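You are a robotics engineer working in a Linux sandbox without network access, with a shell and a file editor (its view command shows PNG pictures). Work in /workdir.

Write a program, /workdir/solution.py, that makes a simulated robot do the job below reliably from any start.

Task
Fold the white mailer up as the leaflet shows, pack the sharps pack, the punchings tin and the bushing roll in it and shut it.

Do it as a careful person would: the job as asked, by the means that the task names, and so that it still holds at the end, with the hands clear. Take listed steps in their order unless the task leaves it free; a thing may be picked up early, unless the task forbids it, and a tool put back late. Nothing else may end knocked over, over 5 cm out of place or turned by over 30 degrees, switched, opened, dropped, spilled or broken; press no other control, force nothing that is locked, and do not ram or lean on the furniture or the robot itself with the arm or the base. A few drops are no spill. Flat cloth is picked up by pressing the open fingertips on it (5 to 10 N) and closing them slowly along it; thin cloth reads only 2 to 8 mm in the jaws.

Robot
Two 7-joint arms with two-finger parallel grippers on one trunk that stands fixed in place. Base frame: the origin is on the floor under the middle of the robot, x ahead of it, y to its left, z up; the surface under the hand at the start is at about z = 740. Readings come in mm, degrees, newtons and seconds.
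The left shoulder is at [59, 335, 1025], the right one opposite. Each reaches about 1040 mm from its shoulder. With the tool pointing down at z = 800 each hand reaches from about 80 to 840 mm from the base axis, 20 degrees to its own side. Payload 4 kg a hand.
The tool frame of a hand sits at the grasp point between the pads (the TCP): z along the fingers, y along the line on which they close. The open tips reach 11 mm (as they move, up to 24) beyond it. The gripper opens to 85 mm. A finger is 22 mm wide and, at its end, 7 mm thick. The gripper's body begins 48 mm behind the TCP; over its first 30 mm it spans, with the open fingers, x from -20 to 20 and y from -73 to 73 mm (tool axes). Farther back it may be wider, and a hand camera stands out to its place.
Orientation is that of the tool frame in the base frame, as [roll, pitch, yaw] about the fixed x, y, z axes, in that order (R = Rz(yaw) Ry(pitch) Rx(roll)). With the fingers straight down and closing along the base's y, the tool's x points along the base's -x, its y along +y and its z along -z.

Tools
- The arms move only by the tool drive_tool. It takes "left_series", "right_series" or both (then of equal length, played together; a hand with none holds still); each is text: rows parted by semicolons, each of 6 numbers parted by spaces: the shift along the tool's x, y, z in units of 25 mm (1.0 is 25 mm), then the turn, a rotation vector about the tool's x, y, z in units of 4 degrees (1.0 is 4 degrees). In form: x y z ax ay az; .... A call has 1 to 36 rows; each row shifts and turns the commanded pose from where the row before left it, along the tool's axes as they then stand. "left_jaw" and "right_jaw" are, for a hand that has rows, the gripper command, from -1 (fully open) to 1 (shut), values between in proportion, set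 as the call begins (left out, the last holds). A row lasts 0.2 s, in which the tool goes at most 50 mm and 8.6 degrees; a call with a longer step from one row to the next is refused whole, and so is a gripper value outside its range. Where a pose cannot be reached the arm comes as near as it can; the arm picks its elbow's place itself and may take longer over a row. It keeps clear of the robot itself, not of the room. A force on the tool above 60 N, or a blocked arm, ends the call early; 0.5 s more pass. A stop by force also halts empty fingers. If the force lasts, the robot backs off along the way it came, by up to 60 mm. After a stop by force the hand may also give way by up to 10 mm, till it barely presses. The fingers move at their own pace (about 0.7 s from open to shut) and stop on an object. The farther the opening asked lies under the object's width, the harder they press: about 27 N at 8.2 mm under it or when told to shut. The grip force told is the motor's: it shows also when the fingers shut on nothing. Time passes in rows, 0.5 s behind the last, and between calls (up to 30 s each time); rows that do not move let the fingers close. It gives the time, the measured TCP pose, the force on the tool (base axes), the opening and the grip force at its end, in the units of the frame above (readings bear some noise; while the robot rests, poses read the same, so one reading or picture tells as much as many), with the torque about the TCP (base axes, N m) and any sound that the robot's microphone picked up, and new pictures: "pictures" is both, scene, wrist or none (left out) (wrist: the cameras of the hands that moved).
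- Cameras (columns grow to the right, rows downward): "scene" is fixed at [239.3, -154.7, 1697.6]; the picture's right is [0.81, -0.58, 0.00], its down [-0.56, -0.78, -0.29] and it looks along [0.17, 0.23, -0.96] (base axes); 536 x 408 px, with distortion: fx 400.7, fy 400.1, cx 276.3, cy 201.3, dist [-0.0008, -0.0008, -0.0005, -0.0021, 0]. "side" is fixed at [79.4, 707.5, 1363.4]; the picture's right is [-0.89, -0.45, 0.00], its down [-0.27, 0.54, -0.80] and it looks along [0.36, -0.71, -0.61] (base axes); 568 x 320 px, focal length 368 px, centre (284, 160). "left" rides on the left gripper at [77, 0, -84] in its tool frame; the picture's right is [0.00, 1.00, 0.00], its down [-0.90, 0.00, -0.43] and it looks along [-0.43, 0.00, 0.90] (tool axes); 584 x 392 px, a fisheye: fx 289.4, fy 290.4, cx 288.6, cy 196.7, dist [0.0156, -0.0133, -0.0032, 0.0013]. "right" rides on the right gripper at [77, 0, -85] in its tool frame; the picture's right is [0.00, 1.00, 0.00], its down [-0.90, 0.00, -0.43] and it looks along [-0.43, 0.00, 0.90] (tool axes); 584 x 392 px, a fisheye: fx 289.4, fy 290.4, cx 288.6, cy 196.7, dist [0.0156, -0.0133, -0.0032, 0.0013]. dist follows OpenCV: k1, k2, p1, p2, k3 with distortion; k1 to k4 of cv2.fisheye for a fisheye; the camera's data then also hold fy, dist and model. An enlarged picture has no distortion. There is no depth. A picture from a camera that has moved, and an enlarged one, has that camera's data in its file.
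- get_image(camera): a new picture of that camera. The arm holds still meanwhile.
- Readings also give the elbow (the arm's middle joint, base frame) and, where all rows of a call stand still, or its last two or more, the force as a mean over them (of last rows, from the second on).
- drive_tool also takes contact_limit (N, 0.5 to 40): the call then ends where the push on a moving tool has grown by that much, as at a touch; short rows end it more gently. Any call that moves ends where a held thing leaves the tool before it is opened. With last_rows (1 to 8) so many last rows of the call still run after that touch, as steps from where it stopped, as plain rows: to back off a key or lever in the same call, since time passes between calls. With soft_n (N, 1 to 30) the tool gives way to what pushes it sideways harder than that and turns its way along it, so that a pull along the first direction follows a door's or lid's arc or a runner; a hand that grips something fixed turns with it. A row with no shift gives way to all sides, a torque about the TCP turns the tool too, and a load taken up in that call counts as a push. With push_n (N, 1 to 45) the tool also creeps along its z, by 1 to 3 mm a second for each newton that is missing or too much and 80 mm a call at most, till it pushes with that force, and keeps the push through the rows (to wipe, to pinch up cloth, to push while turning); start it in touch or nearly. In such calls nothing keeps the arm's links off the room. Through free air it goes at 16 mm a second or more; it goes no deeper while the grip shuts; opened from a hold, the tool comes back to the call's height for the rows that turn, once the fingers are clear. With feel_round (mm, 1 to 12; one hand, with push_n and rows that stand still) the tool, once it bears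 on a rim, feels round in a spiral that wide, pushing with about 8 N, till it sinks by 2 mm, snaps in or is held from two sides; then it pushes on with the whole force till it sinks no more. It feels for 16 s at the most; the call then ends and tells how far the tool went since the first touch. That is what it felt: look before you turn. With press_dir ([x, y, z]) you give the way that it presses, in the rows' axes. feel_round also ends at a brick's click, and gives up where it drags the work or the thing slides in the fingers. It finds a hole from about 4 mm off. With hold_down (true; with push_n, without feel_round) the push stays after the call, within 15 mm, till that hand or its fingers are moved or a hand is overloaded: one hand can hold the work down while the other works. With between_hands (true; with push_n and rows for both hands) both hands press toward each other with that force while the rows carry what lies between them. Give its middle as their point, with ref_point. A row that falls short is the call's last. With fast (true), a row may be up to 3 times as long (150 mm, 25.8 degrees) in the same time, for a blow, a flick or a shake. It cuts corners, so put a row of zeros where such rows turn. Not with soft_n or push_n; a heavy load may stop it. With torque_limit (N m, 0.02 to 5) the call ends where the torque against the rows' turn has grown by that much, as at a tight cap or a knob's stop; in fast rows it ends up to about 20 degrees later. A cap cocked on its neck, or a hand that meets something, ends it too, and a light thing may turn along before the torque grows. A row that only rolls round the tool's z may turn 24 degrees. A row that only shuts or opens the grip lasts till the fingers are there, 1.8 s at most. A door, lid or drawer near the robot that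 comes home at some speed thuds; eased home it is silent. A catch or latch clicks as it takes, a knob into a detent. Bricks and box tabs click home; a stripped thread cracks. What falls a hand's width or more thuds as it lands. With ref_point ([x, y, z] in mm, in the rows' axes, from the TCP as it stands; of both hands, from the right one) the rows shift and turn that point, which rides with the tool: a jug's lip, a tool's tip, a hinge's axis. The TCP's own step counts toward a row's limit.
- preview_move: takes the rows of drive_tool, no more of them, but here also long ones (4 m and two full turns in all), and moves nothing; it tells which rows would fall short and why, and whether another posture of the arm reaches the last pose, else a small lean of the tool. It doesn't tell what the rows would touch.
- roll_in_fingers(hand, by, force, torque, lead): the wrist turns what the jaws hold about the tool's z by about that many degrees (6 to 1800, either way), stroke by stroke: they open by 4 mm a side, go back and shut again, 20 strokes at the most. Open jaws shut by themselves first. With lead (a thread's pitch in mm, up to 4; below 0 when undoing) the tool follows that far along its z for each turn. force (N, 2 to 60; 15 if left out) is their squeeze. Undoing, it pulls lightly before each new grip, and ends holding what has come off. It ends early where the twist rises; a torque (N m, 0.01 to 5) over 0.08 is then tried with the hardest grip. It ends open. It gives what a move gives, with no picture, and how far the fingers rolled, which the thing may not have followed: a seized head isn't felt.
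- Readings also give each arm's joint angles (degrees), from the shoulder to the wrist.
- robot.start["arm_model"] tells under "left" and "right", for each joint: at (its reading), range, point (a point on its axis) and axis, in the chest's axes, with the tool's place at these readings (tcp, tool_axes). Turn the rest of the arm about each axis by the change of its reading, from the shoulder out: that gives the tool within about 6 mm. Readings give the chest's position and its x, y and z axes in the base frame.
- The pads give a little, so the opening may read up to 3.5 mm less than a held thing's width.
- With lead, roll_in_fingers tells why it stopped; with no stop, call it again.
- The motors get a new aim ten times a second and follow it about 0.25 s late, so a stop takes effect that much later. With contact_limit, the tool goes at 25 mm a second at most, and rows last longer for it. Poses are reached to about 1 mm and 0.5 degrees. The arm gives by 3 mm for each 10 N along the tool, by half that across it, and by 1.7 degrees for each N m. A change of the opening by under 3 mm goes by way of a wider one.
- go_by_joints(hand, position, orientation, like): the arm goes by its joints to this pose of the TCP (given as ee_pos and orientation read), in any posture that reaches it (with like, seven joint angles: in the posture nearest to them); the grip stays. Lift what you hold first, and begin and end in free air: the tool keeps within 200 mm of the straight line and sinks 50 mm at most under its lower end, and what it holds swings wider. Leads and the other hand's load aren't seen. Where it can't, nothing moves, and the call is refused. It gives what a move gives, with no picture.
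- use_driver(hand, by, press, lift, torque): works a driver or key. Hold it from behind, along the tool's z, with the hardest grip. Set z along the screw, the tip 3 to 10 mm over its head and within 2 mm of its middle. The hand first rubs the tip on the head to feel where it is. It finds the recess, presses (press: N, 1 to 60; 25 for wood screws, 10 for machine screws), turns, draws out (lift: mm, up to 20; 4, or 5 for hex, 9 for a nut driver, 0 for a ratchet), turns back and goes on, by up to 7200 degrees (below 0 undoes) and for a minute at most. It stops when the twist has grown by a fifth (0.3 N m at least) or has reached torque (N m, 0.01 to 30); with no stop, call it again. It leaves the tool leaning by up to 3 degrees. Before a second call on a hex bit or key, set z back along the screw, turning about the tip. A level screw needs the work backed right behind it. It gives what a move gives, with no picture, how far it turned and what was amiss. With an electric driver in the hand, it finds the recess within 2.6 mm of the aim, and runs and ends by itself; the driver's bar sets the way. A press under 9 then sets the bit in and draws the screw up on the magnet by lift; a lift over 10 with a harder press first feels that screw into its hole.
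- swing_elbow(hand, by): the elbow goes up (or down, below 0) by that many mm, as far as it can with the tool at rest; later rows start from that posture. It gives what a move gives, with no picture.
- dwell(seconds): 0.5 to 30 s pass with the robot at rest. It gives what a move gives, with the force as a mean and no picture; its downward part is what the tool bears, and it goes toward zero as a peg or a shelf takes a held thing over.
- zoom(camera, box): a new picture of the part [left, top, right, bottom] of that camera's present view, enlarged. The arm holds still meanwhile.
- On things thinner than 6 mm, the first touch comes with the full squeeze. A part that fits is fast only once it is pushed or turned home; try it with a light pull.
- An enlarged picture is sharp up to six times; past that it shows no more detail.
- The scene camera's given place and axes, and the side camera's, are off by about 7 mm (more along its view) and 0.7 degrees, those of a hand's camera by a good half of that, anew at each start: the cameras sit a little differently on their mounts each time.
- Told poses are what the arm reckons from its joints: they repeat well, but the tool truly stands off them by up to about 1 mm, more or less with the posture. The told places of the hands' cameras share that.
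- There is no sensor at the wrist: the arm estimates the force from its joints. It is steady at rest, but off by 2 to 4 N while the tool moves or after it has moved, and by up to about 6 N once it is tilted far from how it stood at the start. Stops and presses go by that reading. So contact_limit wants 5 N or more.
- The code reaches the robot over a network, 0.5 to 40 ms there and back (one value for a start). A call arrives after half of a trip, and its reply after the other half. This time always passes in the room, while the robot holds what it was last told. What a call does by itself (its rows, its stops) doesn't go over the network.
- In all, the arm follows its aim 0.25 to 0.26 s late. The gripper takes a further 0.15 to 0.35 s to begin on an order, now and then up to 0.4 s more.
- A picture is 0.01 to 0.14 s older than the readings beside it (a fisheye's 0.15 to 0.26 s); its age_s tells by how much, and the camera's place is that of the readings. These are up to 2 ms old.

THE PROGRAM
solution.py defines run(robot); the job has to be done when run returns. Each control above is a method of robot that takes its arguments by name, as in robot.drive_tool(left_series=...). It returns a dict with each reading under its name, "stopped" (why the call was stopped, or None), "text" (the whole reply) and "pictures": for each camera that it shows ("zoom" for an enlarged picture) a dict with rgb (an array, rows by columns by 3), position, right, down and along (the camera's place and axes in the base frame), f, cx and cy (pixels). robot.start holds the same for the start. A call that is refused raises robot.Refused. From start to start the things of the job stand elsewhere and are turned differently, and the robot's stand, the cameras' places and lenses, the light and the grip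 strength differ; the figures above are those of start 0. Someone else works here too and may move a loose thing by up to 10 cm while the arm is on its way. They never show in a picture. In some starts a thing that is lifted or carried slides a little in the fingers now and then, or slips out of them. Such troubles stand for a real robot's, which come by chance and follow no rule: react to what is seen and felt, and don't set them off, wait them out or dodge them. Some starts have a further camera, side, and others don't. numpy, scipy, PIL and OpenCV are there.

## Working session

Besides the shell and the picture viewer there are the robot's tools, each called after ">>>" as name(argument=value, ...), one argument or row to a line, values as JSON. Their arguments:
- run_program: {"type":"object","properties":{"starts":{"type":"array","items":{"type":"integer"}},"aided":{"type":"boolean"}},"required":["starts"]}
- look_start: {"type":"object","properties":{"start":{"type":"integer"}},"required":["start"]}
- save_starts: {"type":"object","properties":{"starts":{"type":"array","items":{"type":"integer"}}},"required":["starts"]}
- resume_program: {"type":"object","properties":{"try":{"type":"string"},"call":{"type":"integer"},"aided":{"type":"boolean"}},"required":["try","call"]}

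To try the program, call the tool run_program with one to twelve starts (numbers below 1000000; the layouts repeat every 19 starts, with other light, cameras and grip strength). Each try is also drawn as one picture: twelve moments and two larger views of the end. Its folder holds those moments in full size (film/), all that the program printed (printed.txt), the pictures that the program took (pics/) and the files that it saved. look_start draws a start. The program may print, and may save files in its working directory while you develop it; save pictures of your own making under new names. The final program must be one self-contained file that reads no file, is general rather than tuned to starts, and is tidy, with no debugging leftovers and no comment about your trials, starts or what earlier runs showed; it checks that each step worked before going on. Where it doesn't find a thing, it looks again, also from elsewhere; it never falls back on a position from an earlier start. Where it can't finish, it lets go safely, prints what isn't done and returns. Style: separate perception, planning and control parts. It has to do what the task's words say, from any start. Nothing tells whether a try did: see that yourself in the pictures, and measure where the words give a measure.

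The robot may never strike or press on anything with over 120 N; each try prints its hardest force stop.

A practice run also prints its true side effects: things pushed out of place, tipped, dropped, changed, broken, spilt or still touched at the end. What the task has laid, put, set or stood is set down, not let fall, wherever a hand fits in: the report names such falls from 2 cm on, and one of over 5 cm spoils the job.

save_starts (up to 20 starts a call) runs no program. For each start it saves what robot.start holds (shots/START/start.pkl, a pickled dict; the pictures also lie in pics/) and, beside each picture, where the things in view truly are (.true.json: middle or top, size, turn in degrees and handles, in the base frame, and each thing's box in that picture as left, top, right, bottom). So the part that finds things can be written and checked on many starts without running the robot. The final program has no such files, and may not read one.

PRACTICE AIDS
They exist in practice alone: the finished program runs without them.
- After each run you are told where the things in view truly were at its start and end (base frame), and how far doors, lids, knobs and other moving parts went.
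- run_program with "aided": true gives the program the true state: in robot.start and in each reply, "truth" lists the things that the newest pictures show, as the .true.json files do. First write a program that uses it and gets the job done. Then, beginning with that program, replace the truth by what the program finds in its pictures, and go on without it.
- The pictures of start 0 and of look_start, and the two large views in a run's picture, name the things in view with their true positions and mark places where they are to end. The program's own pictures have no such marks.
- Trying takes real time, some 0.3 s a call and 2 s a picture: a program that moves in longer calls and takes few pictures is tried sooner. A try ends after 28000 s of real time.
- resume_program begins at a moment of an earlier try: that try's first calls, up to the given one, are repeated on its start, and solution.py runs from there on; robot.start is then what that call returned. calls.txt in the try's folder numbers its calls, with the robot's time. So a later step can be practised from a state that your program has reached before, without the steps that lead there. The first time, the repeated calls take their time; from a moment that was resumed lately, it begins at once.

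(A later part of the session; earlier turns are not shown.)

```bash
cd /workdir; cat src/a_geometry.py; cat src/b_perception.py
```

```text
"""Folds the white mailer as its leaflet shows, packs the three things in it and shuts it.

Parts: geometry (the mailer's cut), perception (pictures to poses), planning (poses to paths),
control (paths to robot calls) and the job, which takes the leaflet's steps and checks each.
Units are mm, degrees and newtons. The mailer's frame has its origin on the table under the
middle of the floor panel, X to the right, Y toward the lid and Z up.
"""
import re
from collections import namedtuple

import cv2
import numpy as np
from scipy import ndimage
from scipy.spatial.transform import Rotation

# ---------------------------------------------------------------------------------------------
# Geometry
# ---------------------------------------------------------------------------------------------

TABLE_Z = 740.0
SIDES = {"left": -1, "right": 1}
EX, EY, EZ = np.eye(3)

HALF_CARD = 1.4                    # half the card's thickness; creases lie in its middle plane
FLOOR_X, FLOOR_Y = 93.2, 59.0      # half sizes of the floor
WALL, WALL_TOP, INNER_WALL = 58.0, 6.9, 54.3
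EAR_X, WING_X, WING, LID = 90.0, 82.2, 47.8, 114.7

Panel = namedtuple("Panel", "parent hinge axis outline")
Item = namedtuple("Item", "name colour length width height")
Spot = namedtuple("Spot", "xy yaw")

PACK = Item("sharps pack", "green", 104.0, 38.0, 17.0)
TIN = Item("punchings tin", "blue", 48.0, 48.0, 18.0)
ROLL = Item("bushing roll", "red", 44.0, 44.0, 16.0)
ITEMS = (PACK, TIN, ROLL)


def vec(*values):
    return np.array(values, float)


def cos(angle):
    return np.cos(np.radians(angle))


def sin(angle):
    return np.sin(np.radians(angle))


def heading(azimuth):
    return vec(cos(azimuth), sin(azimuth), 0)


def wrap(angle, period=360):
    return (angle + period / 2) % period - period / 2


def norm(vectors):
    return np.linalg.norm(vectors, axis=-1)


def unit(vectors):
    return vectors / np.maximum(norm(vectors), 1e-9)[..., None]


def dot(a, b):
    return np.sum(a * b, axis=-1)


def turn(rotvec):
    return Rotation.from_rotvec(np.radians(rotvec)).as_matrix()


def rotvec_of(matrix):
    return np.degrees(Rotation.from_matrix(matrix).as_rotvec())


def other(side):
    return "left" if side == "right" else "right"


def tip_depth(opening):
    """How far the fingertips reach beyond the TCP at this opening."""
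    return np.sqrt(57.5 ** 2 - (opening / 2 - 5.7) ** 2) - 33.2


def cut_panels():
    """The panels of the flat blank, parents first. Outlines are convex and run anticlockwise."""
    panels = {}

    def add(name, parent, hinge, axis, points):
        outline = cv2.convexHull(np.float32(points))[:, 0].astype(float)
        panels[name] = Panel(parent, vec(*hinge, HALF_CARD), axis, outline)

    def about_y(half):
        return half + [(-x, y) for x, y in half]

    add("floor", None, (0, 0), EX, about_y([(FLOOR_X, -FLOOR_Y), (FLOOR_X, FLOOR_Y)]))
    add("front wall", "floor", (0, -FLOOR_Y), -EX, about_y([(EAR_X, -116.8), (EAR_X, -FLOOR_Y)]))
    add("back wall", "floor", (0, FLOOR_Y), EX, about_y([(EAR_X, FLOOR_Y), (EAR_X, 117)]))
    add("lid", "back wall", (0, 117), EX, about_y([(WING_X, 117), (WING_X, 231.7)]))
    add("tuck flap", "lid", (0, 231.7), EX,
        about_y([(77, 231.7), (77, 261), (75.3, 269.3), (70.6, 276.4), (63.5, 281.1), (55, 282.8)]))
    ear = [(EAR_X, 62.4), (140.3, 62.4), (144, 66), (144, 99.1), (119, 112.6), (EAR_X, 114.7)]
    wing = [(WING_X, 119.6), (89, 120.8), (97.5, 125.1), (106, 133.1), (116.5, 147.1),
            (130, 167.9), (130, 207.1), (WING_X, 224.3)]
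    strips = [("outer wall", [(FLOOR_X, FLOOR_Y), (96.7, 60.4), (151.2, 60.4)]),
              ("wall top", [(151.2, 56.1), (158.1, 56)]),
              ("inner wall", [(158.1, 56), (212.4, 52.9)])]
    for side, s in SIDES.items():
        for end, t in (("front", -1), ("back", 1)):
            add(f"{side} {end} ear", f"{end} wall", (s * EAR_X, 0), -s * EY,
                [(s * x, t * y) for x, y in ear])
        add(f"{side} lid wing", "lid", (s * WING_X, 0), -s * EY, [(s * x, y) for x, y in wing])
        parent = "floor"
        for strip, half in strips:
            add(f"{side} {strip}", parent, (s * half[0][0], 0), -s * EY,
                [(s * x, t * y) for x, y in half for t in (-1, 1)])
            parent = f"{side} {strip}"
    return panels


PANELS = cut_panels()


def depth_in(outline, points):
    """How far 2-D points lie inside a convex outline (below 0 outside it)."""
    along = unit(np.roll(outline, -1, axis=0) - outline)
    inward = np.column_stack([-along[:, 1], along[:, 0]])
    return (points @ inward.T - dot(outline, inward)).min(axis=-1)


def sample_rims(spacing=5.0):
    """For each panel: points along its outline, their outward directions, and which are creases."""
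    rims = {}
    for name, panel in PANELS.items():
        points, outward = [], []
        for a, b in zip(panel.outline, np.roll(panel.outline, -1, axis=0)):
            count = int(norm(b - a) / spacing)
            points += [vec(*(a + (b - a) * (i + 0.5) / count), HALF_CARD) for i in range(count)]
            outward += [np.cross(vec(*unit(b - a), 0), EZ)] * count
        points, outward = np.array(points), np.array(outward)
        beyond = (points + 0.5 * outward)[:, :2]
        crease = np.any([depth_in(p.outline, beyond) > 0 for p in PANELS.values()], axis=0)
        x, y = np.abs(points[:, 0]), points[:, 1]
        on_tab = (x > 212) & (np.abs(np.abs(y) - 31) < 14)
        in_notch = (y < -116) & (x < 14)
        plain = ~(on_tab | in_notch)
        rims[name] = points[plain], outward[plain], crease[plain]
    return rims


RIMS = sample_rims()


class Mailer(dict):
    """The mailer's state: "x", "y" and "yaw" of its frame, and each panel's fold angle."""

    def __missing__(self, panel):
        return 0.0

    def but(self, changes):
        return Mailer({**self, **changes})

    @property
    def origin(self):
        return vec(self["x"], self["y"], TABLE_Z)

    @property
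    def axes(self):
        return turn(self["yaw"] * EZ)

    def to_base(self, points):
        return np.asarray(points, float) @ self.axes.T + self.origin

    def to_local(self, points):
        return (np.asarray(points, float) - self.origin) @ self.axes

    def placements(self):
        """For each panel, the rotation and shift that take it from the flat cut to the base frame."""
        placed = {None: (self.axes, self.origin)}
        for name, panel in PANELS.items():
            rotation, shift = placed[panel.parent]
            folded = rotation @ turn(self[name] * panel.axis)
            placed[name] = folded, shift + (rotation - folded) @ panel.hinge
        del placed[None]
        return placed

    def outlines(self):
        return [np.insert(PANELS[name].outline, 2, HALF_CARD, axis=1) @ rotation.T + shift
                for name, (rotation, shift) in self.placements().items()]


def item_distance(item, spot, points):
    """Distance of 2-D points from an item's footprint (below 0 inside it)."""
    local = (points - spot.xy) @ turn(spot.yaw * EZ)[:2, :2]
    if item.length == item.width:
        return norm(local) - item.width / 2
    excess = np.abs(local) - vec(item.length, item.width) / 2
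    return norm(np.maximum(excess, 0)) + np.minimum(excess.max(axis=-1), 0)


# ---------------------------------------------------------------------------------------------
# Perception
# ---------------------------------------------------------------------------------------------

Desk = namedtuple("Desk", "near far right left")
Edges = namedtuple("Edges", "panel local point tangent card_side shaded")
Fit = namedtuple("Fit", "mailer support count")

WORKSPACE = ((50, 950), (-500, 650))


def grid(x_range, y_range, step):
    """Points over the table; rows run along the base's y, columns along its x."""
    return np.stack(np.meshgrid(np.arange(*x_range, step), np.arange(*y_range, step)), axis=-1)


def ramp(values, zero, one):
    return np.clip((values - zero) / (one - zero), 0, 1)


def correlate(image, template):
    return cv2.filter2D(np.float32(image), -1, np.float32(template), borderType=cv2.BORDER_CONSTANT)


def robot_capsules(reading):
    """The arms and grippers as (end, end, radius), to tell what they hide from a camera."""
    capsules = []
    for hand, s in SIDES.items():
        axes = Rotation.from_euler("xyz", reading[f"{hand}_orientation"], degrees=True).as_matrix()
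        tcp, elbow = vec(*reading[f"{hand}_ee_pos"]), vec(*reading[f"{hand}_elbow"])
        half, tip = reading[f"{hand}_width"] / 2, tip_depth(reading[f"{hand}_width"])
        parts = [((0, 0, -85), (0, 0, -160), 40), ((0, 0, -170), (0, 0, -310), 55),
                 ((55, -30, -150), (55, 30, -150), 28), ((79, 0, -105), (79, 0, -112), 17)]
        for f in (-1, 1):
            joint = (0, f * (half + 17), tip - 52)
            parts += [((0, f * (half + 4), tip - 8), joint, 17), (joint, (0, f * 52, -70), 18)]
        capsules += [(tcp + axes @ a, tcp + axes @ b, radius) for a, b, radius in parts]
        shoulder = vec(*reading["chest position"]) + vec(59, -335 * s, 0)
        capsules += [(tcp - 310 * axes[:, 2], elbow, 55), (elbow, shoulder, 60)]
    return capsules


class View:
    """A picture with its camera. `mount` is the camera's error: a small turn and a shift."""

    def __init__(self, camera, picture, mount, reading):
        self.camera, self.mount = camera, mount
        self.lens = {key: value for key, value in picture.items() if key != "rgb"}
        self.capsules = robot_capsules(reading)
        red, green, blue = np.log(np.float32(picture["rgb"]) + 6).transpose(2, 0, 1)
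        tones = np.dstack([red - green, green - blue, green])
        brown = np.all((tones > (0.09, 0.17, 4.1)) & (tones < (0.36, 0.45, 5.5)), axis=-1)
        table = np.median(tones[brown], axis=0) if brown.any() else vec(0.19, 0.28, 4.8)
        self.tones = np.float32(tones - table)   # redness, yellowness, brightness beside the table's

    def placement(self):
        axes = np.array([self.lens[key] for key in ("right", "down", "along")]).T
        return self.lens["position"] + axes @ self.mount[3:], axes @ turn(self.mount[:3])

    def project(self, points):
        centre, axes = self.placement()
        x, y, z = np.moveaxis((points - centre) @ axes, -1, 0)
        dist = self.lens.get("dist")
        if self.lens.get("model") == "fisheye":
            off_axis = np.hypot(x, y) + 1e-9
            angle = np.minimum(np.arctan2(off_axis, z), 1.5)
            scale = angle * np.polyval([*dist[::-1], 1], angle ** 2) / off_axis
            x, y = x * scale, y * scale
        else:
            x, y = (np.clip(v / np.maximum(z, 1), -1.2, 1.2) for v in (x, y))
            if dist is not None:
                k1, k2, p1, p2, k3 = dist
                r2 = x * x + y * y
                radial = np.polyval([k3, k2, k1, 1], r2)
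                x, y = (x * radial + 2 * p1 * x * y + p2 * (r2 + 2 * x * x),
                        y * radial + p1 * (r2 + 2 * y * y) + 2 * p2 * x * y)
        focal = self.lens["f"], self.lens.get("fy", self.lens["f"])
        return np.stack([x, y], axis=-1) * focal + (self.lens["cx"], self.lens["cy"])

    def sees(self, points):
        """Which points lie in the picture and not behind the robot."""
        pixels = self.project(points)
        seen = np.all((pixels > 3) & (pixels < np.array(self.tones.shape[1::-1]) - 4), axis=-1)
        centre, axes = self.placement()
        rays, reach = unit(points - centre), norm(points - centre)
        if self.lens.get("model") == "fisheye":
            seen &= rays @ axes[:, 2] > cos(59)
        for a, b, radius in self.capsules:
            start, span = a - centre, b - a
            start_along, span_along = rays @ start, rays @ span
            share = (start_along * span_along - start @ span) / (span @ span - span_along ** 2 + 1e-6)
            nearest = start + np.clip(share, 0, 1)[..., None] * span
            along = dot(nearest, rays)
            seen &= (dot(nearest, nearest) - along ** 2 > radius ** 2) | (along < 0) | (along > reach)
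        return seen

    def sample(self, pixels):
        return cv2.remap(self.tones, np.float32(pixels), None, cv2.INTER_LINEAR,
                         borderMode=cv2.BORDER_REPLICATE)

    def colours(self, xy, height=0.0):
        """How much each colour class shows at a grid of points this high over the table."""
        points = np.insert(np.float64(xy), 2, TABLE_Z + height, axis=-1)
        red, yellow, bright = np.moveaxis(self.sample(self.project(points)), -1, 0)
        warm, lit = red + yellow, ramp(bright, -1.1, -0.7)
        off_table = np.maximum(np.abs(warm), np.abs(red - yellow))
        classes = {
            "seen": 1.0,
            "table": ramp(off_table, 0.22, 0.12) * lit,
            "pale": ramp(warm, -0.10, -0.22) * ramp(bright, -0.6, -0.25) * ramp(red, -0.42, -0.32),
            "red": ramp(red, 0.3, 0.6),
            "green": ramp(red, -0.22, -0.38) * ramp(yellow, -0.40, -0.28),
            "blue": ramp(yellow, -0.36, -0.55) * ramp(red, 0.0, -0.15),
        }
        seen = self.sees(points)
        return {name: np.float32(share * seen) for name, share in classes.items()}


def distance_to_card(placed, centre, targets):
    """How far rays from the centre through the targets run before they meet a panel."""
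    rays, nearest = unit(targets - centre), np.full(len(targets), np.inf)
    for name, (rotation, shift) in placed.items():
        start, local = (centre - shift) @ rotation, rays @ rotation
        length = (HALF_CARD - start[2]) / np.where(np.abs(local[:, 2]) < 1e-6, 1e-6, local[:, 2])
        inside = depth_in(PANELS[name].outline, start[:2] + length[:, None] * local[:, :2]) > 0
        nearest = np.where(inside & (length > 0), np.minimum(nearest, length), nearest)
    return nearest


def expected_edges(view, mailer, panels=PANELS):
    """Where this view should show white card beside the table or beside a brown cut edge."""
    centre, placed, parts = view.placement()[0], mailer.placements(), []
    for name in panels:
        (points, outward, crease), (rotation, shift) = RIMS[name], placed[name]
        parts.append((np.full(len(points), list(PANELS).index(name)), points @ rotation.T + shift,
                      outward @ rotation.T, np.tile(rotation[:, 2], (len(points), 1)), crease))
    panel, middle, outward, normal, crease = (np.concatenate(part) for part in zip(*parts))
    to_camera = unit(centre - middle)
    roof = normal[:, 2] < -0.7                     # outside up, so brighter than the walls round it
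    normal = normal * np.sign(dot(normal, to_camera))[:, None]
    tangent = np.cross(normal, outward)
    across = unit(np.cross(tangent, to_camera))    # from the panel's face over its edge

    def card_at(offset):
        return np.isfinite(distance_to_card(placed, centre, middle + offset * across))

    in_sight = view.sees(middle) & (distance_to_card(placed, centre, middle) > norm(middle - centre) - 2)
    cut_shows = ~crease & (dot(outward, to_camera) > 0.3)
    card_before, card_beyond = card_at(-4), card_at(2) | card_at(5)
    near = in_sight & card_before & (cut_shows | ~card_beyond | roof & crease)
    far = in_sight & cut_shows & card_at(4)
    near_point = middle + HALF_CARD * np.where(crease[:, None], across, normal)
    point = np.concatenate([near_point[near], (middle - HALF_CARD * normal)[far]])
    index = np.concatenate([np.flatnonzero(near), np.flatnonzero(far)])
    rotations, shifts = (np.array(part)[panel[index]] for part in zip(*placed.values()))
    return Edges(panel[index], np.einsum("nji,nj->ni", rotations, point - shifts), point,
                 tangent[index], np.concatenate([-across[near], across[far]]),
                 (crease & (normal[:, 2] < 0.3))[index])


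def edge_contrast(view, edges, offsets):
    """How well the picture shows each edge at these offsets (mm) toward its card side."""
    pixel = view.project(edges.point)
    along = view.project(edges.point + edges.tangent) - pixel
    step = view.project(edges.point + edges.card_side) - pixel
    normal = unit(along[:, ::-1] * (1, -1))
    step = normal * dot(step, normal)[:, None]
    line = pixel[:, None] + offsets[:, None] * step[:, None]
    gap = 1.3 * unit(step)[:, None]
    jump = np.mean([view.sample(line + shift * along[:, None] + gap)
                    - view.sample(line + shift * along[:, None] - gap)
                    for shift in (-3, -1.5, 0, 1.5, 3)], axis=0)
    brighter = np.where(edges.shaded[:, None], 0.3 * np.abs(jump[..., 2]), 0.5 * jump[..., 2])
    return brighter - jump[..., 0] - jump[..., 1], line, step


class Eyes:
    """Takes pictures and finds the mailer, the free part of the desk and the things in them."""

    MOUNT_ERROR = {"scene": (0.7, 8.0), "side": (0.7, 8.0), "left": (0.4, 4.0), "right": (0.4, 4.0)}

    def __init__(self, robot):
        self.robot = robot
        self.mounts = {camera: np.zeros(6) for camera in self.MOUNT_ERROR}
        self.cameras = [name for name in self.MOUNT_ERROR if name in robot.start["pictures"]]

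    def look(self, reading, cameras=None):
        return [View(camera, self.robot.get_image(camera=camera)["pictures"][camera],
                     self.mounts[camera], reading) for camera in cameras or self.cameras]

    def fit(self, views, mailer, freedom, reaches=(6, 4, 2.5, 2), calibrate=False):
        """Fits the mailer's edges to the views. `freedom` gives the entries of its state that may
        change, each with its likely error. With `calibrate` the cameras' mounts are fitted too."""
        keys = list(freedom)
        cameras = sorted({view.camera for view in views}) if calibrate else []
        sigma = np.concatenate([list(freedom.values())]
                               + [np.repeat(self.MOUNT_ERROR[camera], 3) for camera in cameras])
        prior = np.concatenate([[mailer[key] for key in keys], np.zeros(6 * len(cameras))])
        values = np.concatenate([prior[:len(keys)]] + [self.mounts[camera] for camera in cameras])

        def adopt(trial):
            for camera, mount in zip(cameras, trial[len(keys):].reshape(-1, 6)):
                self.mounts[camera][:] = mount
            return mailer.but(dict(zip(keys, trial)))

        def misses(trial, matches):
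            rotations, shifts = (np.array(part) for part in zip(*adopt(trial).placements().values()))
            return np.concatenate([
                dot(view.project(np.einsum("nij,nj->ni", rotations[e.panel], e.local)
                                 + shifts[e.panel]) - found, gauge)
                for view, e, found, gauge, _ in matches])

        for reach in reaches:
            matches = [match for view in views for match in self.match(view, adopt(values), reach)]
            if not matches:
                return Fit(mailer, 0.0, 0)
            clear = np.concatenate([match[-1] for match in matches])
            miss = misses(values, matches)
            slopes = np.column_stack([(misses(values + 0.01 * nudge, matches) - miss) / 0.01
                                      for nudge in np.eye(len(values))])
            change = np.zeros(len(values))
            for _ in range(5):
                weight = 0.3 * clear / (1 + ((miss + slopes @ change) / (0.7 * reach)) ** 2) ** 2
                change = np.linalg.solve((slopes.T * weight) @ slopes + np.diag(sigma ** -2.0),
                                         (prior - values) / sigma ** 2 - (slopes.T * weight) @ miss)
            values = values + change
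        agree = (np.abs(misses(values, matches)) < 1.5) & (clear > 0.5)
        return Fit(adopt(values), float(agree.mean()), int(agree.sum()))

    @staticmethod
    def match(view, mailer, reach):
        """Pairs each expected edge with the clearest one within reach in the picture."""
        edges = expected_edges(view, mailer)
        if len(edges.point):
            offsets = np.arange(-reach, reach + 0.1, 0.2)
            contrast, line, step = edge_contrast(view, edges, offsets)
            rows = np.arange(len(line))
            best = np.argmax(contrast * (1 - 0.4 * (offsets / reach) ** 2), axis=1)
            gauge = unit(step) / np.hypot(0.5, 0.5 * norm(step))[:, None]
            yield view, edges, line[rows, best], gauge, ramp(contrast[rows, best], 0.06, 0.2)

    @staticmethod
    def fold_angle(views, mailer, panel, angles):
        """The one of these angles at which the panel's edges show best, or None if at none."""
        carried = [panel]
        for name, part in PANELS.items():
            if part.parent in carried:
                carried.append(name)
        scores = np.zeros(len(angles))
        for i, angle in enumerate(angles):
            for view in views:
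                edges = expected_edges(view, mailer.but({panel: angle}), carried)
                if len(edges.point):
                    contrast = edge_contrast(view, edges, vec(-1, -0.5, 0, 0.5, 1))[0].max(axis=1)
                    scores[i] += np.sum(ramp(contrast, 0.05, 0.35) - 0.25)
        return float(angles[np.argmax(scores)]) if scores.max() > 3 else None

    @staticmethod
    def search(views, mailer, yaws, step=6.0):
        """The rough place of the mailer, folded as it is, from its white shape on the table."""
        cells, patch = grid(*WORKSPACE, step), 60
        evidence = []
        for view in views:
            colours = view.colours(cells)
            evidence.append(colours["pale"] - colours["table"])
        best = -np.inf, mailer
        for yaw in yaws:
            trial, score = mailer.but({"yaw": yaw}), 0
            for view, image in zip(views, evidence):
                centre, shape = view.placement()[0], np.zeros((2 * patch + 1,) * 2, np.uint8)
                for outline in trial.outlines():
                    stretch = (centre[2] - TABLE_Z) / np.maximum(centre[2] - outline[:, 2:], 10)
                    shadow = (centre + (outline - centre) * stretch - trial.origin)[:, :2]
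                    cv2.fillConvexPoly(shape, np.int32(np.round(shadow / step + patch)), 1)
                ring = cv2.dilate(shape, np.ones((9, 9), np.uint8)) - shape
                score = score + correlate(image, shape / max(shape.sum(), 1) - ring / max(ring.sum(), 1))
            x, y = cells[np.unravel_index(np.argmax(score), score.shape)]
            if score.max() > best[0]:
                best = score.max(), trial.but({"x": x, "y": y})
        return best[1]

    @staticmethod
    def desk(views, mailer, step=5.0):
        """The bounds of the bare table round the flat blank, up to its edges and the leaflet."""
        cells = grid(*WORKSPACE, step)
        colours = [view.colours(cells) for view in views]
        bare = sum(c["table"] for c in colours) > 0.45 * np.maximum(sum(c["seen"] for c in colours), 1)
        blank = np.any([depth_in(outline[:, :2], cells) > -15 for outline in mailer.outlines()], axis=0)
        labels = ndimage.label(ndimage.binary_opening(bare | blank, iterations=2))[0]
        free = ndimage.binary_fill_holes(labels == np.bincount(labels[blank]).argmax())
        x, y = np.where(free[..., None], cells, np.nan).transpose(2, 0, 1)
        rows, columns = free.sum(axis=1) * step > 250, free.sum(axis=0) * step > 350
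        return Desk(near=np.percentile(np.nanmin(x[rows], axis=1), 60),
                    far=np.percentile(np.nanmax(x[rows], axis=1), 35),
                    right=np.percentile(np.nanmin(y[:, columns], axis=0), 75),
                    left=np.percentile(np.nanmax(y[:, columns], axis=0), 50))

    @staticmethod
    def find(views, item, centre, span, step, floor=0.0):
        """The spot within the span round the centre where the item lies flat, and how sure that is."""
        cells = grid(*zip(centre - span, centre + span), step)
        half = step * np.ceil((item.length / 2 + 22) / step)
        patch = grid((-half, half + step / 2), (-half, half + step / 2), step)
        labelled = item is not ROLL
        colours = [view.colours(cells, floor + item.height * (0.9 if labelled else 0.6)) for view in views]
        seen = np.maximum(sum(c["seen"] for c in colours), 1)
        own, pale, table = (sum(c[name] for c in colours) / seen for name in (item.colour, "pale", "table"))
        best = None, 0.0
        for yaw in np.arange(0, 180, 2 * step) if item.length > item.width else [0.0]:
            distance = item_distance(item, Spot(np.zeros(2), yaw), patch)

            def mean(image, low, high):
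                band = ramp(distance, low - step / 2, low + step / 2) * ramp(distance, high + step / 2, high - step / 2)
                return correlate(image, band / band.sum())

            face = mean(np.maximum(0.7 * own, pale) if labelled else own, -99, -5)
            rim = np.maximum(mean(own, -3.5, 0), 0) ** 0.5
            score = face * rim * (1 - mean(table, -99, 0)) * (1 - mean(own, 4 * labelled, 12))
            if score.max() > best[1]:
                best = Spot(cells[np.unravel_index(np.argmax(score), score.shape)], yaw), float(score.max())
        return best
```

```bash
cd /workdir; cat src/c_planning.py
```

```text
# ---------------------------------------------------------------------------------------------
# Planning
# ---------------------------------------------------------------------------------------------

Pose = namedtuple("Pose", "position axes")

TIP = vec(0, 0, 24)                # the middle of the shut fingertips, in the tool's frame
FINGER_X, FINGER_Y = 11.0, 7.0     # a fingertip's half width and its thickness
HOVER = 4.0                        # a pressing finger starts this far over the card
GRIP_HEIGHT = 4.0                  # of the fingertips over the foot of a gripped item
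SQUARE_YAW = -90.0                 # the lid points away from the robot
CAMERA_AZIMUTHS = np.arange(95, 275, 10.0)


def tool(camera, lean=0.0, toward=0.0):
    """Tool axes: fingers down, the camera at one azimuth, the wrist leaning toward another."""
    return turn(lean * heading(toward + 90)) @ turn(camera * EZ) @ np.diag([1.0, -1, -1])


def edgewise(along, outward, slant):
    """Tool axes with the pads parallel to a flap, the wrist `slant` off its crease's direction."""
    z = -(along * cos(slant) + outward * sin(slant))
    x = along * sin(slant) - outward * cos(slant)
    return np.column_stack([x, np.cross(z, x), z])


def lowest_tip(axes):
    """The point of the shut fingertips that meets a level surface first."""
    return TIP - vec(FINGER_X, FINGER_Y, 0) * np.clip(20 * axes[2], -1, 1)


def shifted(pose, shift):
    return Pose(pose.position + shift, pose.axes)


def backed(pose, distance):
    return shifted(pose, -distance * pose.axes[:, 2])


def raised(pose, height):
    return shifted(pose, height * EZ)


class Plan:
    """Paths for the work on one side of the mailer; the left side is the right one mirrored.
    The hand of that side works while the other holds the mailer down."""

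    def __init__(self, mailer, side):
        self.mailer, self.side, self.sign = mailer, side, SIDES[side]
        self.axes = mailer.axes @ np.diag([self.sign, 1, 1])

    def pose(self, point, axes, ref=TIP):
        """The pose that puts the tool's point `ref` at this point of the mailer's frame."""
        axes = self.axes @ axes
        position = self.mailer.origin + self.axes @ vec(*point) - axes @ ref
        return Pose(position, axes @ np.diag([1, self.sign, 1]))

    def local(self, spot):
        x, y, _ = self.mailer.to_local([*spot.xy, 0])
        return Spot(vec(self.sign * x, y), self.sign * (spot.yaw - self.mailer["yaw"]))

    # Looking and holding

    def standby(self):
        """Clear of the mailer, with all of it in the hand's camera."""
        return self.pose((190, -30, 110), tool(180, 42))

    def overhead(self, camera):
        return self.pose((115, 40, 140), tool(camera, 15))

    def over_floor(self, x, y, axes):
        return self.pose((x, y, 2 * HALF_CARD + HOVER), axes, lowest_tip(axes))

    def over_wall_top(self, opening):
        """Both fingertips on the far side wall's outer edge, out of the lid's way."""
        point = (-FLOOR_X - HALF_CARD, 0, WALL + 2 * HALF_CARD + HOVER)
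        return self.pose(point, tool(180, 25, 180), vec(-6, 0, tip_depth(opening)))

    # Front and back wall

    def edge_lift(self, hinge, outward, length, top, axes, ref, push):
        """A fingertip bears on a flat panel's edge and carries it up round the crease.
        Gives the way there, the stroke and the way off."""
        def at(radius, height):
            return self.pose(vec(*hinge, height) + radius * heading(outward), axes, ref)

        stroke = [at(length + 6, -0.5), at(length, -0.9), at(length - push, -1.8)]
        stroke += [at((length - push) * cos(a), (length - push / 3) * sin(a)) for a in range(4, top + 1, 4)]
        return [at(length + 7, 40), at(length + 7, 8)], stroke, [at(length + 5, length * sin(top) - 3)]

    def front_lift(self, push):
        return self.edge_lift((25, -FLOOR_Y), -90, WALL, 64, tool(270), TIP - FINGER_X * EX, push)

    def wing_lift(self, push):
        return self.edge_lift((WING_X, 188), 0, WING, 76, tool(180), TIP + FINGER_X * EX, push)

    def front_overfold(self, top):
        """A fingertip goes under the lifted front wall and bends it far inward, so that it
        springs back to upright. Gives the way in and the way out."""
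        def at(out, height):
            return self.pose((25, -FLOOR_Y - out, height), tool(270), TIP - FINGER_X * EX)

        def on_wall(a):
            return at(47 * cos(a) + HALF_CARD * sin(a), 47 * sin(a) + HALF_CARD * (1 - cos(a)))

        under = min(self.mailer["front wall"], 27)
        way_in = [at(64, 70), at(63, WALL * sin(under) - 12)]
        way_in += [at(53 * cos(a), WALL * sin(a) - 11) for a in np.linspace(under, 90, 8)]
        way_in += [on_wall(a) for a in np.linspace(99, top, 9)]
        return way_in, [on_wall(a) for a in (120, 100, 80, 70)] + [at(41, 80)]

    def wing_handle(self, wing, back, lid):
        """The jaws on the lid's wing, at these folds of the wing, the back wall and the lid."""
        point, axes = vec(104, 173, HALF_CARD), edgewise(EY, EX, 80)
        for name, angle in (("right lid wing", wing), ("lid", lid), ("back wall", back)):
            panel = PANELS[name]
            rotation = turn(angle * panel.axis)
            point, axes = panel.hinge + rotation @ (point - panel.hinge), rotation @ axes
        return self.pose(point, axes)

    def back_overfold(self, top):
        """Held by its wing, the lid levers the back wall up and far inward, then back to upright."""
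        back, lid = self.mailer["back wall"], self.mailer["lid"]
        wing = 48 if back < 15 else self.mailer[f"{self.side} lid wing"]
        way_in = [self.wing_handle(wing * min(1, 1.25 * (1 - t)), back + t * (90 - back), lid)
                  for t in np.linspace(0, 1, 2 + int(abs(90 - back) / 6.5))]
        way_in += [self.wing_handle(0, a, min(lid, 0.97 * (90 - a))) for a in np.linspace(96, top, 13)]
        return way_in, [self.wing_handle(0, 90 + 48 * t, -32 - 18 * t) for t in np.linspace(1, 0, 7)]

    # Ears and wings: one finger sweeps the flap round, then the jaws crease it against its panel.

    @staticmethod
    def crease_opening(angle):
        return 30 * np.tan(np.radians(180 - angle)) + 2 * HALF_CARD

    def ear_fold(self, end, opening, top):
        """Gives the way there, the sweep, the pose for creasing and the way off."""
        t, axes, height = (1, tool(180, 66), 38) if end == "back" else (-1, tool(180, 15), 28)

        def at(out, inward, up=0.0, width=opening):
            point = (EAR_X + out, t * (FLOOR_Y - inward + width / 2), height + up)
            return self.pose(point, axes, vec(FINGER_X, 0, tip_depth(width)))

        if end == "back":
            way_there = [at(110, -48, 70), at(70, -48, 10), at(36, -48)]
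        else:
            way_there = [at(38, -46, 60), at(38, -46)]
        sweep = [at(*p) for p in ((37, -19), (38, -2), (31, 12), (22, 20), (10, 25), (1, 27), (-10, 28), (-30, 30))]
        gap = self.crease_opening(top)
        return way_there, sweep, at(-30, gap - HALF_CARD, 0, gap), [at(-28, 32), at(25, 33), at(80, 30, 60)]

    def lid_frame(self, tilt):
        """The lid's hinge, its direction and its inner normal, tilted forward from upright."""
        back = self.mailer["back wall"]
        hinge = vec(0, FLOOR_Y + WALL * cos(back), HALF_CARD + WALL * sin(back))
        return hinge, vec(0, -sin(tilt), cos(tilt)), vec(0, -cos(tilt), -sin(tilt))

    @property
    def lid_tilt(self):
        return self.mailer["back wall"] + self.mailer["lid"] - 90

    def wing_grip(self, angle, tilt):
        hinge, along, normal = self.lid_frame(tilt)
        outward = EX * cos(angle) + normal * sin(angle)
        return self.pose(hinge + WING_X * EX + 68 * along + 26 * outward, edgewise(along, outward, 50))

    def wing_fold(self, opening, top):
        """Gives the way there, the sweep, the pose for creasing and the way off."""
        hinge, along, normal = self.lid_frame(self.lid_tilt + 3)
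        axes = edgewise(along, EX, 50)

        def at(out, inward, width=opening):
            point = hinge + (WING_X + out) * EX + 70 * along + (inward - width / 2) * normal
            return self.pose(point, axes, vec(FINGER_X, 0, tip_depth(width)))

        sweep = [at(*p) for p in ((20, 25), (10, 29), (0, 30), (-12, 28), (-30, 26))]
        gap = self.crease_opening(top)
        return [at(70, 50), at(55, 25)], sweep, at(-30, gap - HALF_CARD, gap), [at(-28, 32), at(-10, 34), at(70, 34)]

    def tuck_grip(self, angle, tilt):
        hinge, along, normal = self.lid_frame(tilt)
        outward = along * cos(angle) + normal * sin(angle)
        return self.pose(hinge + LID * along + 34 * outward + 12 * EX, edgewise(outward, EX, 60))

    # Side walls

    def outer_finger(self, point, lean=0.0, opening=0.0, behind_pad=0.0, across=0.0):
        """The tip of the finger that is farther from the box, with the jaws across the wall."""
        ref = vec(across, opening / 2 + behind_pad, tip_depth(opening))
        return self.pose(point, tool(270, lean), ref)

    def shoulder_lift(self, push):
        """Lifts the outer wall by the step in its edge; lifted by its end, only the inner wall
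        would bend. Gives the way there, the stroke and the way off."""
        def at(*point):
            return self.outer_finger(point, behind_pad=FINGER_Y, across=-FINGER_X)

        step, radius = FLOOR_X + WALL, WALL - push
        stroke = [at(160, -62, -0.5), at(158, -53, -0.7), at(step, -53, -0.9), at(step - push, -53, -1.8)]
        stroke += [at(FLOOR_X + radius * cos(a), -53, (WALL - 3) * sin(a)) for a in range(4, 53, 4)]
        return [at(160, -65, 80), at(160, -65, 8)], stroke, [at(138, -62, 39), at(150, -85, 44), at(190, -85, 80)]

    @staticmethod
    def on_inner_wall(outer, rolled, radius):
        """A point on the inner wall's face, with the outer wall up and the rest rolled this far."""
        def along(angle):
            return vec(cos(angle), 0, sin(angle))

        return (vec(FLOOR_X, 0, HALF_CARD) + WALL * along(outer) + WALL_TOP * along(outer + rolled / 2)
                + radius * along(outer + rolled) + HALF_CARD * along(outer + rolled - 90))

    def side_raise(self):
        """The shut fingers go under the lifted side and bend it up farther."""
        def at(point, lean=45):
            return self.outer_finger(point, lean, behind_pad=FINGER_Y)

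        start = np.clip(self.mailer[f"{self.side} outer wall"], 13, 20)
        arc = [self.on_inner_wall(a, 0, INNER_WALL) - (10, 0, 13) for a in np.linspace(start, 66, 7)]
        way_there = [at((225, 0, 70)), at((224, 0, arc[0][2] + 8)), at((212, 0, arc[0][2] - 3))]
        return way_there, [at(p) for p in arc], [at(self.on_inner_wall(a, 0, 35), 40) for a in (60, 45)]

    def side_roll(self, opening):
        """The open jaws stand the side up and roll its inner wall over the ears, to level."""
        keys = [(35, 0, 30), (45, 0, 26), (60, 0, 26), (75, 0, 26), (90, 0, 26), (90, 15, 26),
                (90, 30, 26), (90, 45, 26), (90, 55, 30), (90, 65, 35), (90, 72, 40)]
        path = [self.outer_finger(self.on_inner_wall(*key), 30, opening, FINGER_Y) for key in keys]
        return path + [self.outer_finger(self.on_inner_wall(90, rolled, 35), lean, opening)
                       for rolled, lean in ((82, 28), (92, 28), (100, 24))]

    def side_regrip(self, opening):
        """The open jaws take a rolled side that has sprung out and stand it up again."""
        start = self.mailer[f"{self.side} outer wall"]
        path = [self.outer_finger(self.on_inner_wall(outer, 100, 35), 114 - outer, opening)
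                for outer in np.linspace(np.clip(start, 45, 85), 90, 6)]
        return [backed(path[0], 50)] + path

    def side_close(self):
        """Openings and poses at which the jaws, astride the wall, close its two halves."""
        stages = []
        for rolled, lean in ((112, 16), (124, 8), (136, 2), (148, 0)):
            point = self.on_inner_wall(90, rolled, 36)
            opening = (FLOOR_X + HALF_CARD - point[0]) / cos(lean)
            stages.append((opening, self.outer_finger(point - EX, lean, opening)))
        for opening, height in ((23, 27), (14, 25)):
            stages.append((opening, self.outer_finger((FLOOR_X - opening, 0, height), 0, opening)))
        return stages

    def over_tabs(self):
        return self.pose((88.5, 0, WALL + 2 * HALF_CARD + HOVER), tool(270))

    # Packing

    def grasp(self, spot, height, width):
        """Fingertips this high on both sides of a local spot, the camera toward its yaw."""
        return self.pose((*spot.xy, height), tool(spot.yaw), vec(0, 0, tip_depth(width)))

    def gate(self, camera, height, width):
        """Beside the box and in front of its open lid: every way to or from the box leads here."""
        return self.grasp(Spot(vec(190, -30), camera), height, width)

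    def way_to_gate(self, spot, camera, height, width):
        aside = Spot(vec(max(spot.xy[0], 190), spot.xy[1]), spot.yaw)
        return [self.grasp(spot, height, width), self.grasp(aside, height, width), self.gate(camera, height, width)]

    def obstacles(self, desk, spots):
        """The open box, the desk's borders and the items, as blocks at local spots."""
        blocks = [(Item("lid", None, 170, 110, 230), Spot(vec(0, 125), 0))]
        for s in (-1, 1):
            blocks += [(Item("wall", None, 190, 3, 61), Spot(vec(0, s * 62), 0)),
                       (Item("wall", None, 10, 124, 61), Spot(vec(s * 90, 0), 0)),
                       (Item("wing", None, 8, 40, 170), Spot(vec(s * 81, 62), 0))]
        beyond = [(Item("leaflet", None, 400, 2000, 300), Spot(vec(desk.far + 215, 0), 0)),
                  (Item("case", None, 2000, 400, 30), Spot(vec(0, desk.right - 205), 0))]
        return blocks + [(block, self.local(spot)) for block, spot in beyond + list(spots.items())]

    @staticmethod
    def gripper_room(spot, opening, blocks):
        """The least distance between the blocks and a gripper that reaches down at a local spot."""
        parts = [(80, 0, 105, 20), (-40, 0, 105, 16), (0, 0, 100, 42)]
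        for s in (-1, 1):
            parts += [(55, 30 * s, 160, 25), (0, s * (opening / 2 + 18), 50, 13), (0, s * (opening / 2 + 9), 25, 10)]
            parts += [(x, s * (opening / 2 + 5), 0, 6) for x in (-6, 6)]
        parts = np.array(parts)
        xy = spot.xy + parts[:, :2] @ turn(spot.yaw * EZ)[:2, :2].T
        return min(np.min((item_distance(block, place, xy) - parts[:, 3])[parts[:, 2] < block.height])
                   for block, place in blocks)

    def choose_grasp(self, item, spot, blocks, liked):
        """The local spot and the opening with which the item is best taken, and the room there."""
        place = self.local(spot)
        azimuths = CAMERA_AZIMUTHS if item.length == item.width else [185 + wrap(place.yaw - 185, 180)]
        options = []
        for azimuth in azimuths:
            for spare in (7, 14, 24):
                grasp = Spot(place.xy, azimuth)
                room = self.gripper_room(grasp, item.width + spare, blocks)
                merit = min(room, spare / 2) - 0.01 * abs(azimuth - liked)
                options.append((merit, grasp, item.width + spare, room))
        return max(options, key=lambda option: option[0])[1:]

    def choose_berth(self, item, blocks):
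        """Where the gripper has room to set the item down in the box, and the place to which it
        is then pushed (or None), so that the next finds room too. Gives None if the floor is full."""
        def room(xy, yaw):
            rim = item_rim(item, Spot(vec(*xy), yaw))
            return min(item_distance(block, place, rim).min() for block, place in blocks if block.name != "wing")

        yaw = 180.0 if item is PACK else 270.0
        berths = {PACK: [((0, 2), (0, 30))],
                  TIN: [((-20, -18), (-44, -18)), ((20, -18), (44, -18))],
                  ROLL: [((23, -17), None), ((-23, -17), None)]}[item]
        berths += [(xy, None) for xy in grid((-26, 27), (-26, 33), 4).reshape(-1, 2)]
        for xy, pushed in berths:
            berth = Spot(vec(*xy), yaw)
            if min(room(xy, yaw), room(pushed or xy, yaw), self.gripper_room(berth, item.width + 6, blocks)) > 1:
                return berth, pushed and vec(*pushed)
        return None

    def push(self, item, berth, goal):
        """The shut fingers, from over an item in the box, slide it to the goal."""
        way = unit(goal - berth.xy)
        behind = (item.width / 2 + FINGER_Y + 1) * way
        keys = [(berth.xy - behind - 6 * way, 30), (berth.xy - behind - 6 * way, 13),
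                (goal - behind, 13), (goal - behind - 6 * way, 15)]
        return [self.grasp(Spot(xy, berth.yaw), height, 0) for xy, height in keys]

    # Lid

    def lid_close(self, opening):
        """The front finger brings the lid over and draws the tuck flap in behind the front wall,
        while the rear one presses the lid down. Gives the way there, the stroke and a last pat."""
        axes, ref = tool(180, 25), vec(-FINGER_X, -(opening + FINGER_Y) / 2, tip_depth(opening))

        def at(tilt, tuck, aside=0.0):
            hinge, along, _ = self.lid_frame(tilt)
            _, flap, inward = self.lid_frame(tilt + tuck)
            clear = HALF_CARD + FINGER_Y / 2 * abs(flap[2])
            return self.pose(hinge + LID * along + 30 * flap - clear * inward + (10 + aside) * EX, axes, ref)

        start = min(self.lid_tilt - 10, 30)
        way_there = [at(start, 45, 150), at(start, 45)]
        stroke = [at(tilt, 50) for tilt in np.arange(start + 5, 50, 6)]
        stroke += [at(*key) for key in ((50, 50), (51, 60), (52, 72), (53, 84), (54, 96), (56, 106),
                                        (61, 108), (66, 105), (70, 100), (72, 98))]
        pat = [self.pose((10, y, z), axes, ref) for y, z in ((-58, 68), (-38, 72), (-38, 59.5), (-38, 75))]
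        return way_there, stroke, pat


def item_rim(item, spot):
    """Points round an item's footprint."""
    angles = np.arange(0, 360, 15)
    rim = np.column_stack([cos(angles), sin(angles)])
    if item.length > item.width:
        rim /= np.abs(rim).max(axis=1, keepdims=True)
    return spot.xy + (rim * (item.length / 2, item.width / 2)) @ turn(spot.yaw * EZ)[:2, :2].T


def blank_route(mailer, goal, desk):
    """States along which the flat blank slides to the goal within the desk's bounds."""
    swing = wrap(goal["yaw"] - mailer["yaw"])
    route = []
    for t in np.linspace(0, 1, 4 + int(abs(swing) / 4)):
        state = mailer.but({key: (1 - t) * mailer[key] + t * goal[key] for key in "xy"})
        state["yaw"] = mailer["yaw"] + t * swing
        corners = np.vstack(state.outlines())[:, :2]
        inward = (np.maximum(vec(desk.near - 70, desk.right + 5) - corners.min(axis=0), 0)
                  + np.minimum(vec(desk.far - 5, desk.left + 10) - corners.max(axis=0), 0))
        route.append(state.but({"x": state["x"] + inward[0], "y": state["y"] + inward[1]}))
    return [mailer] + route


def working_room(route, item, spot):
    """How far an item is from the sliding blank, and from the fingers that will work round it."""
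    rim = item_rim(item, spot)
    room = min(-depth_in(outline[:, :2], rim).max() - 6 for state in route[1::2] + route[-1:]
               for outline in state.outlines())
    for x, y, radius in ((165, -73, 22), (148, 188, 22), (140, 130, 32), (222, 0, 20), (25, -135, 20)):
        for s in (-1, 1):
            room = min(room, item_distance(item, spot, route[-1].to_base([s * x, y, 0])[:2]) - radius)
    return room


def work_place(mailer, desk, spots):
    """Where the blank is best folded: square to the robot, in reach, with room round it."""
    x = min(max(405, desk.near + 122), desk.far - 295)
    highest = min(desk.left - 220, 210)
    options = [mailer.but({"x": x, "y": y, "yaw": SQUARE_YAW}) for y in highest - np.arange(0, 150, 10)]

    def merit(state):
        rooms = [working_room([state], item, spot) for item, spot in spots.items()]
        return min(rooms + [30]) - 0.05 * abs(state["y"] - 100)

    return max(options, key=merit)


def parking_spot(item, route, desk, spots):
    """A free place for an item that lies in the blank's way."""
    def merit(spot):
        rim = item_rim(item, spot)
        rooms = [item_distance(thing, place, rim).min() - 15 for thing, place in spots.items() if thing is not item]
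        return min(rooms + [working_room(route, item, spot), 25]) - 0.02 * norm(spot.xy - spots[item].xy)

    cells = grid((desk.near + 70, min(desk.far - 70, 680)), (desk.right + 65, route[-1]["y"] - 200), 25)
    return max((Spot(xy, 180.0) for xy in cells.reshape(-1, 2)), key=merit)


def drag_points(route):
    """For each hand a point of the blank, such that the hands stay side by side along the route."""
    across = heading(90 - route[len(route) // 2]["yaw"])
    middle = vec(0, 50 * abs(across[1]) ** 4, 0)
    reach = min(120, 78 / max(abs(across[0]), 0.1)) if abs(across[1]) > 0.4 else 110
    return {hand: middle - s * reach * across for hand, s in SIDES.items()}


def drag_pose(state, hand, point):
    s = SIDES[hand]
    axes = tool(90 * s, 25, -90 * s)
    return Pose(state.to_base(point + (2 * HALF_CARD + HOVER) * EZ) - axes @ lowest_tip(axes), axes)
```

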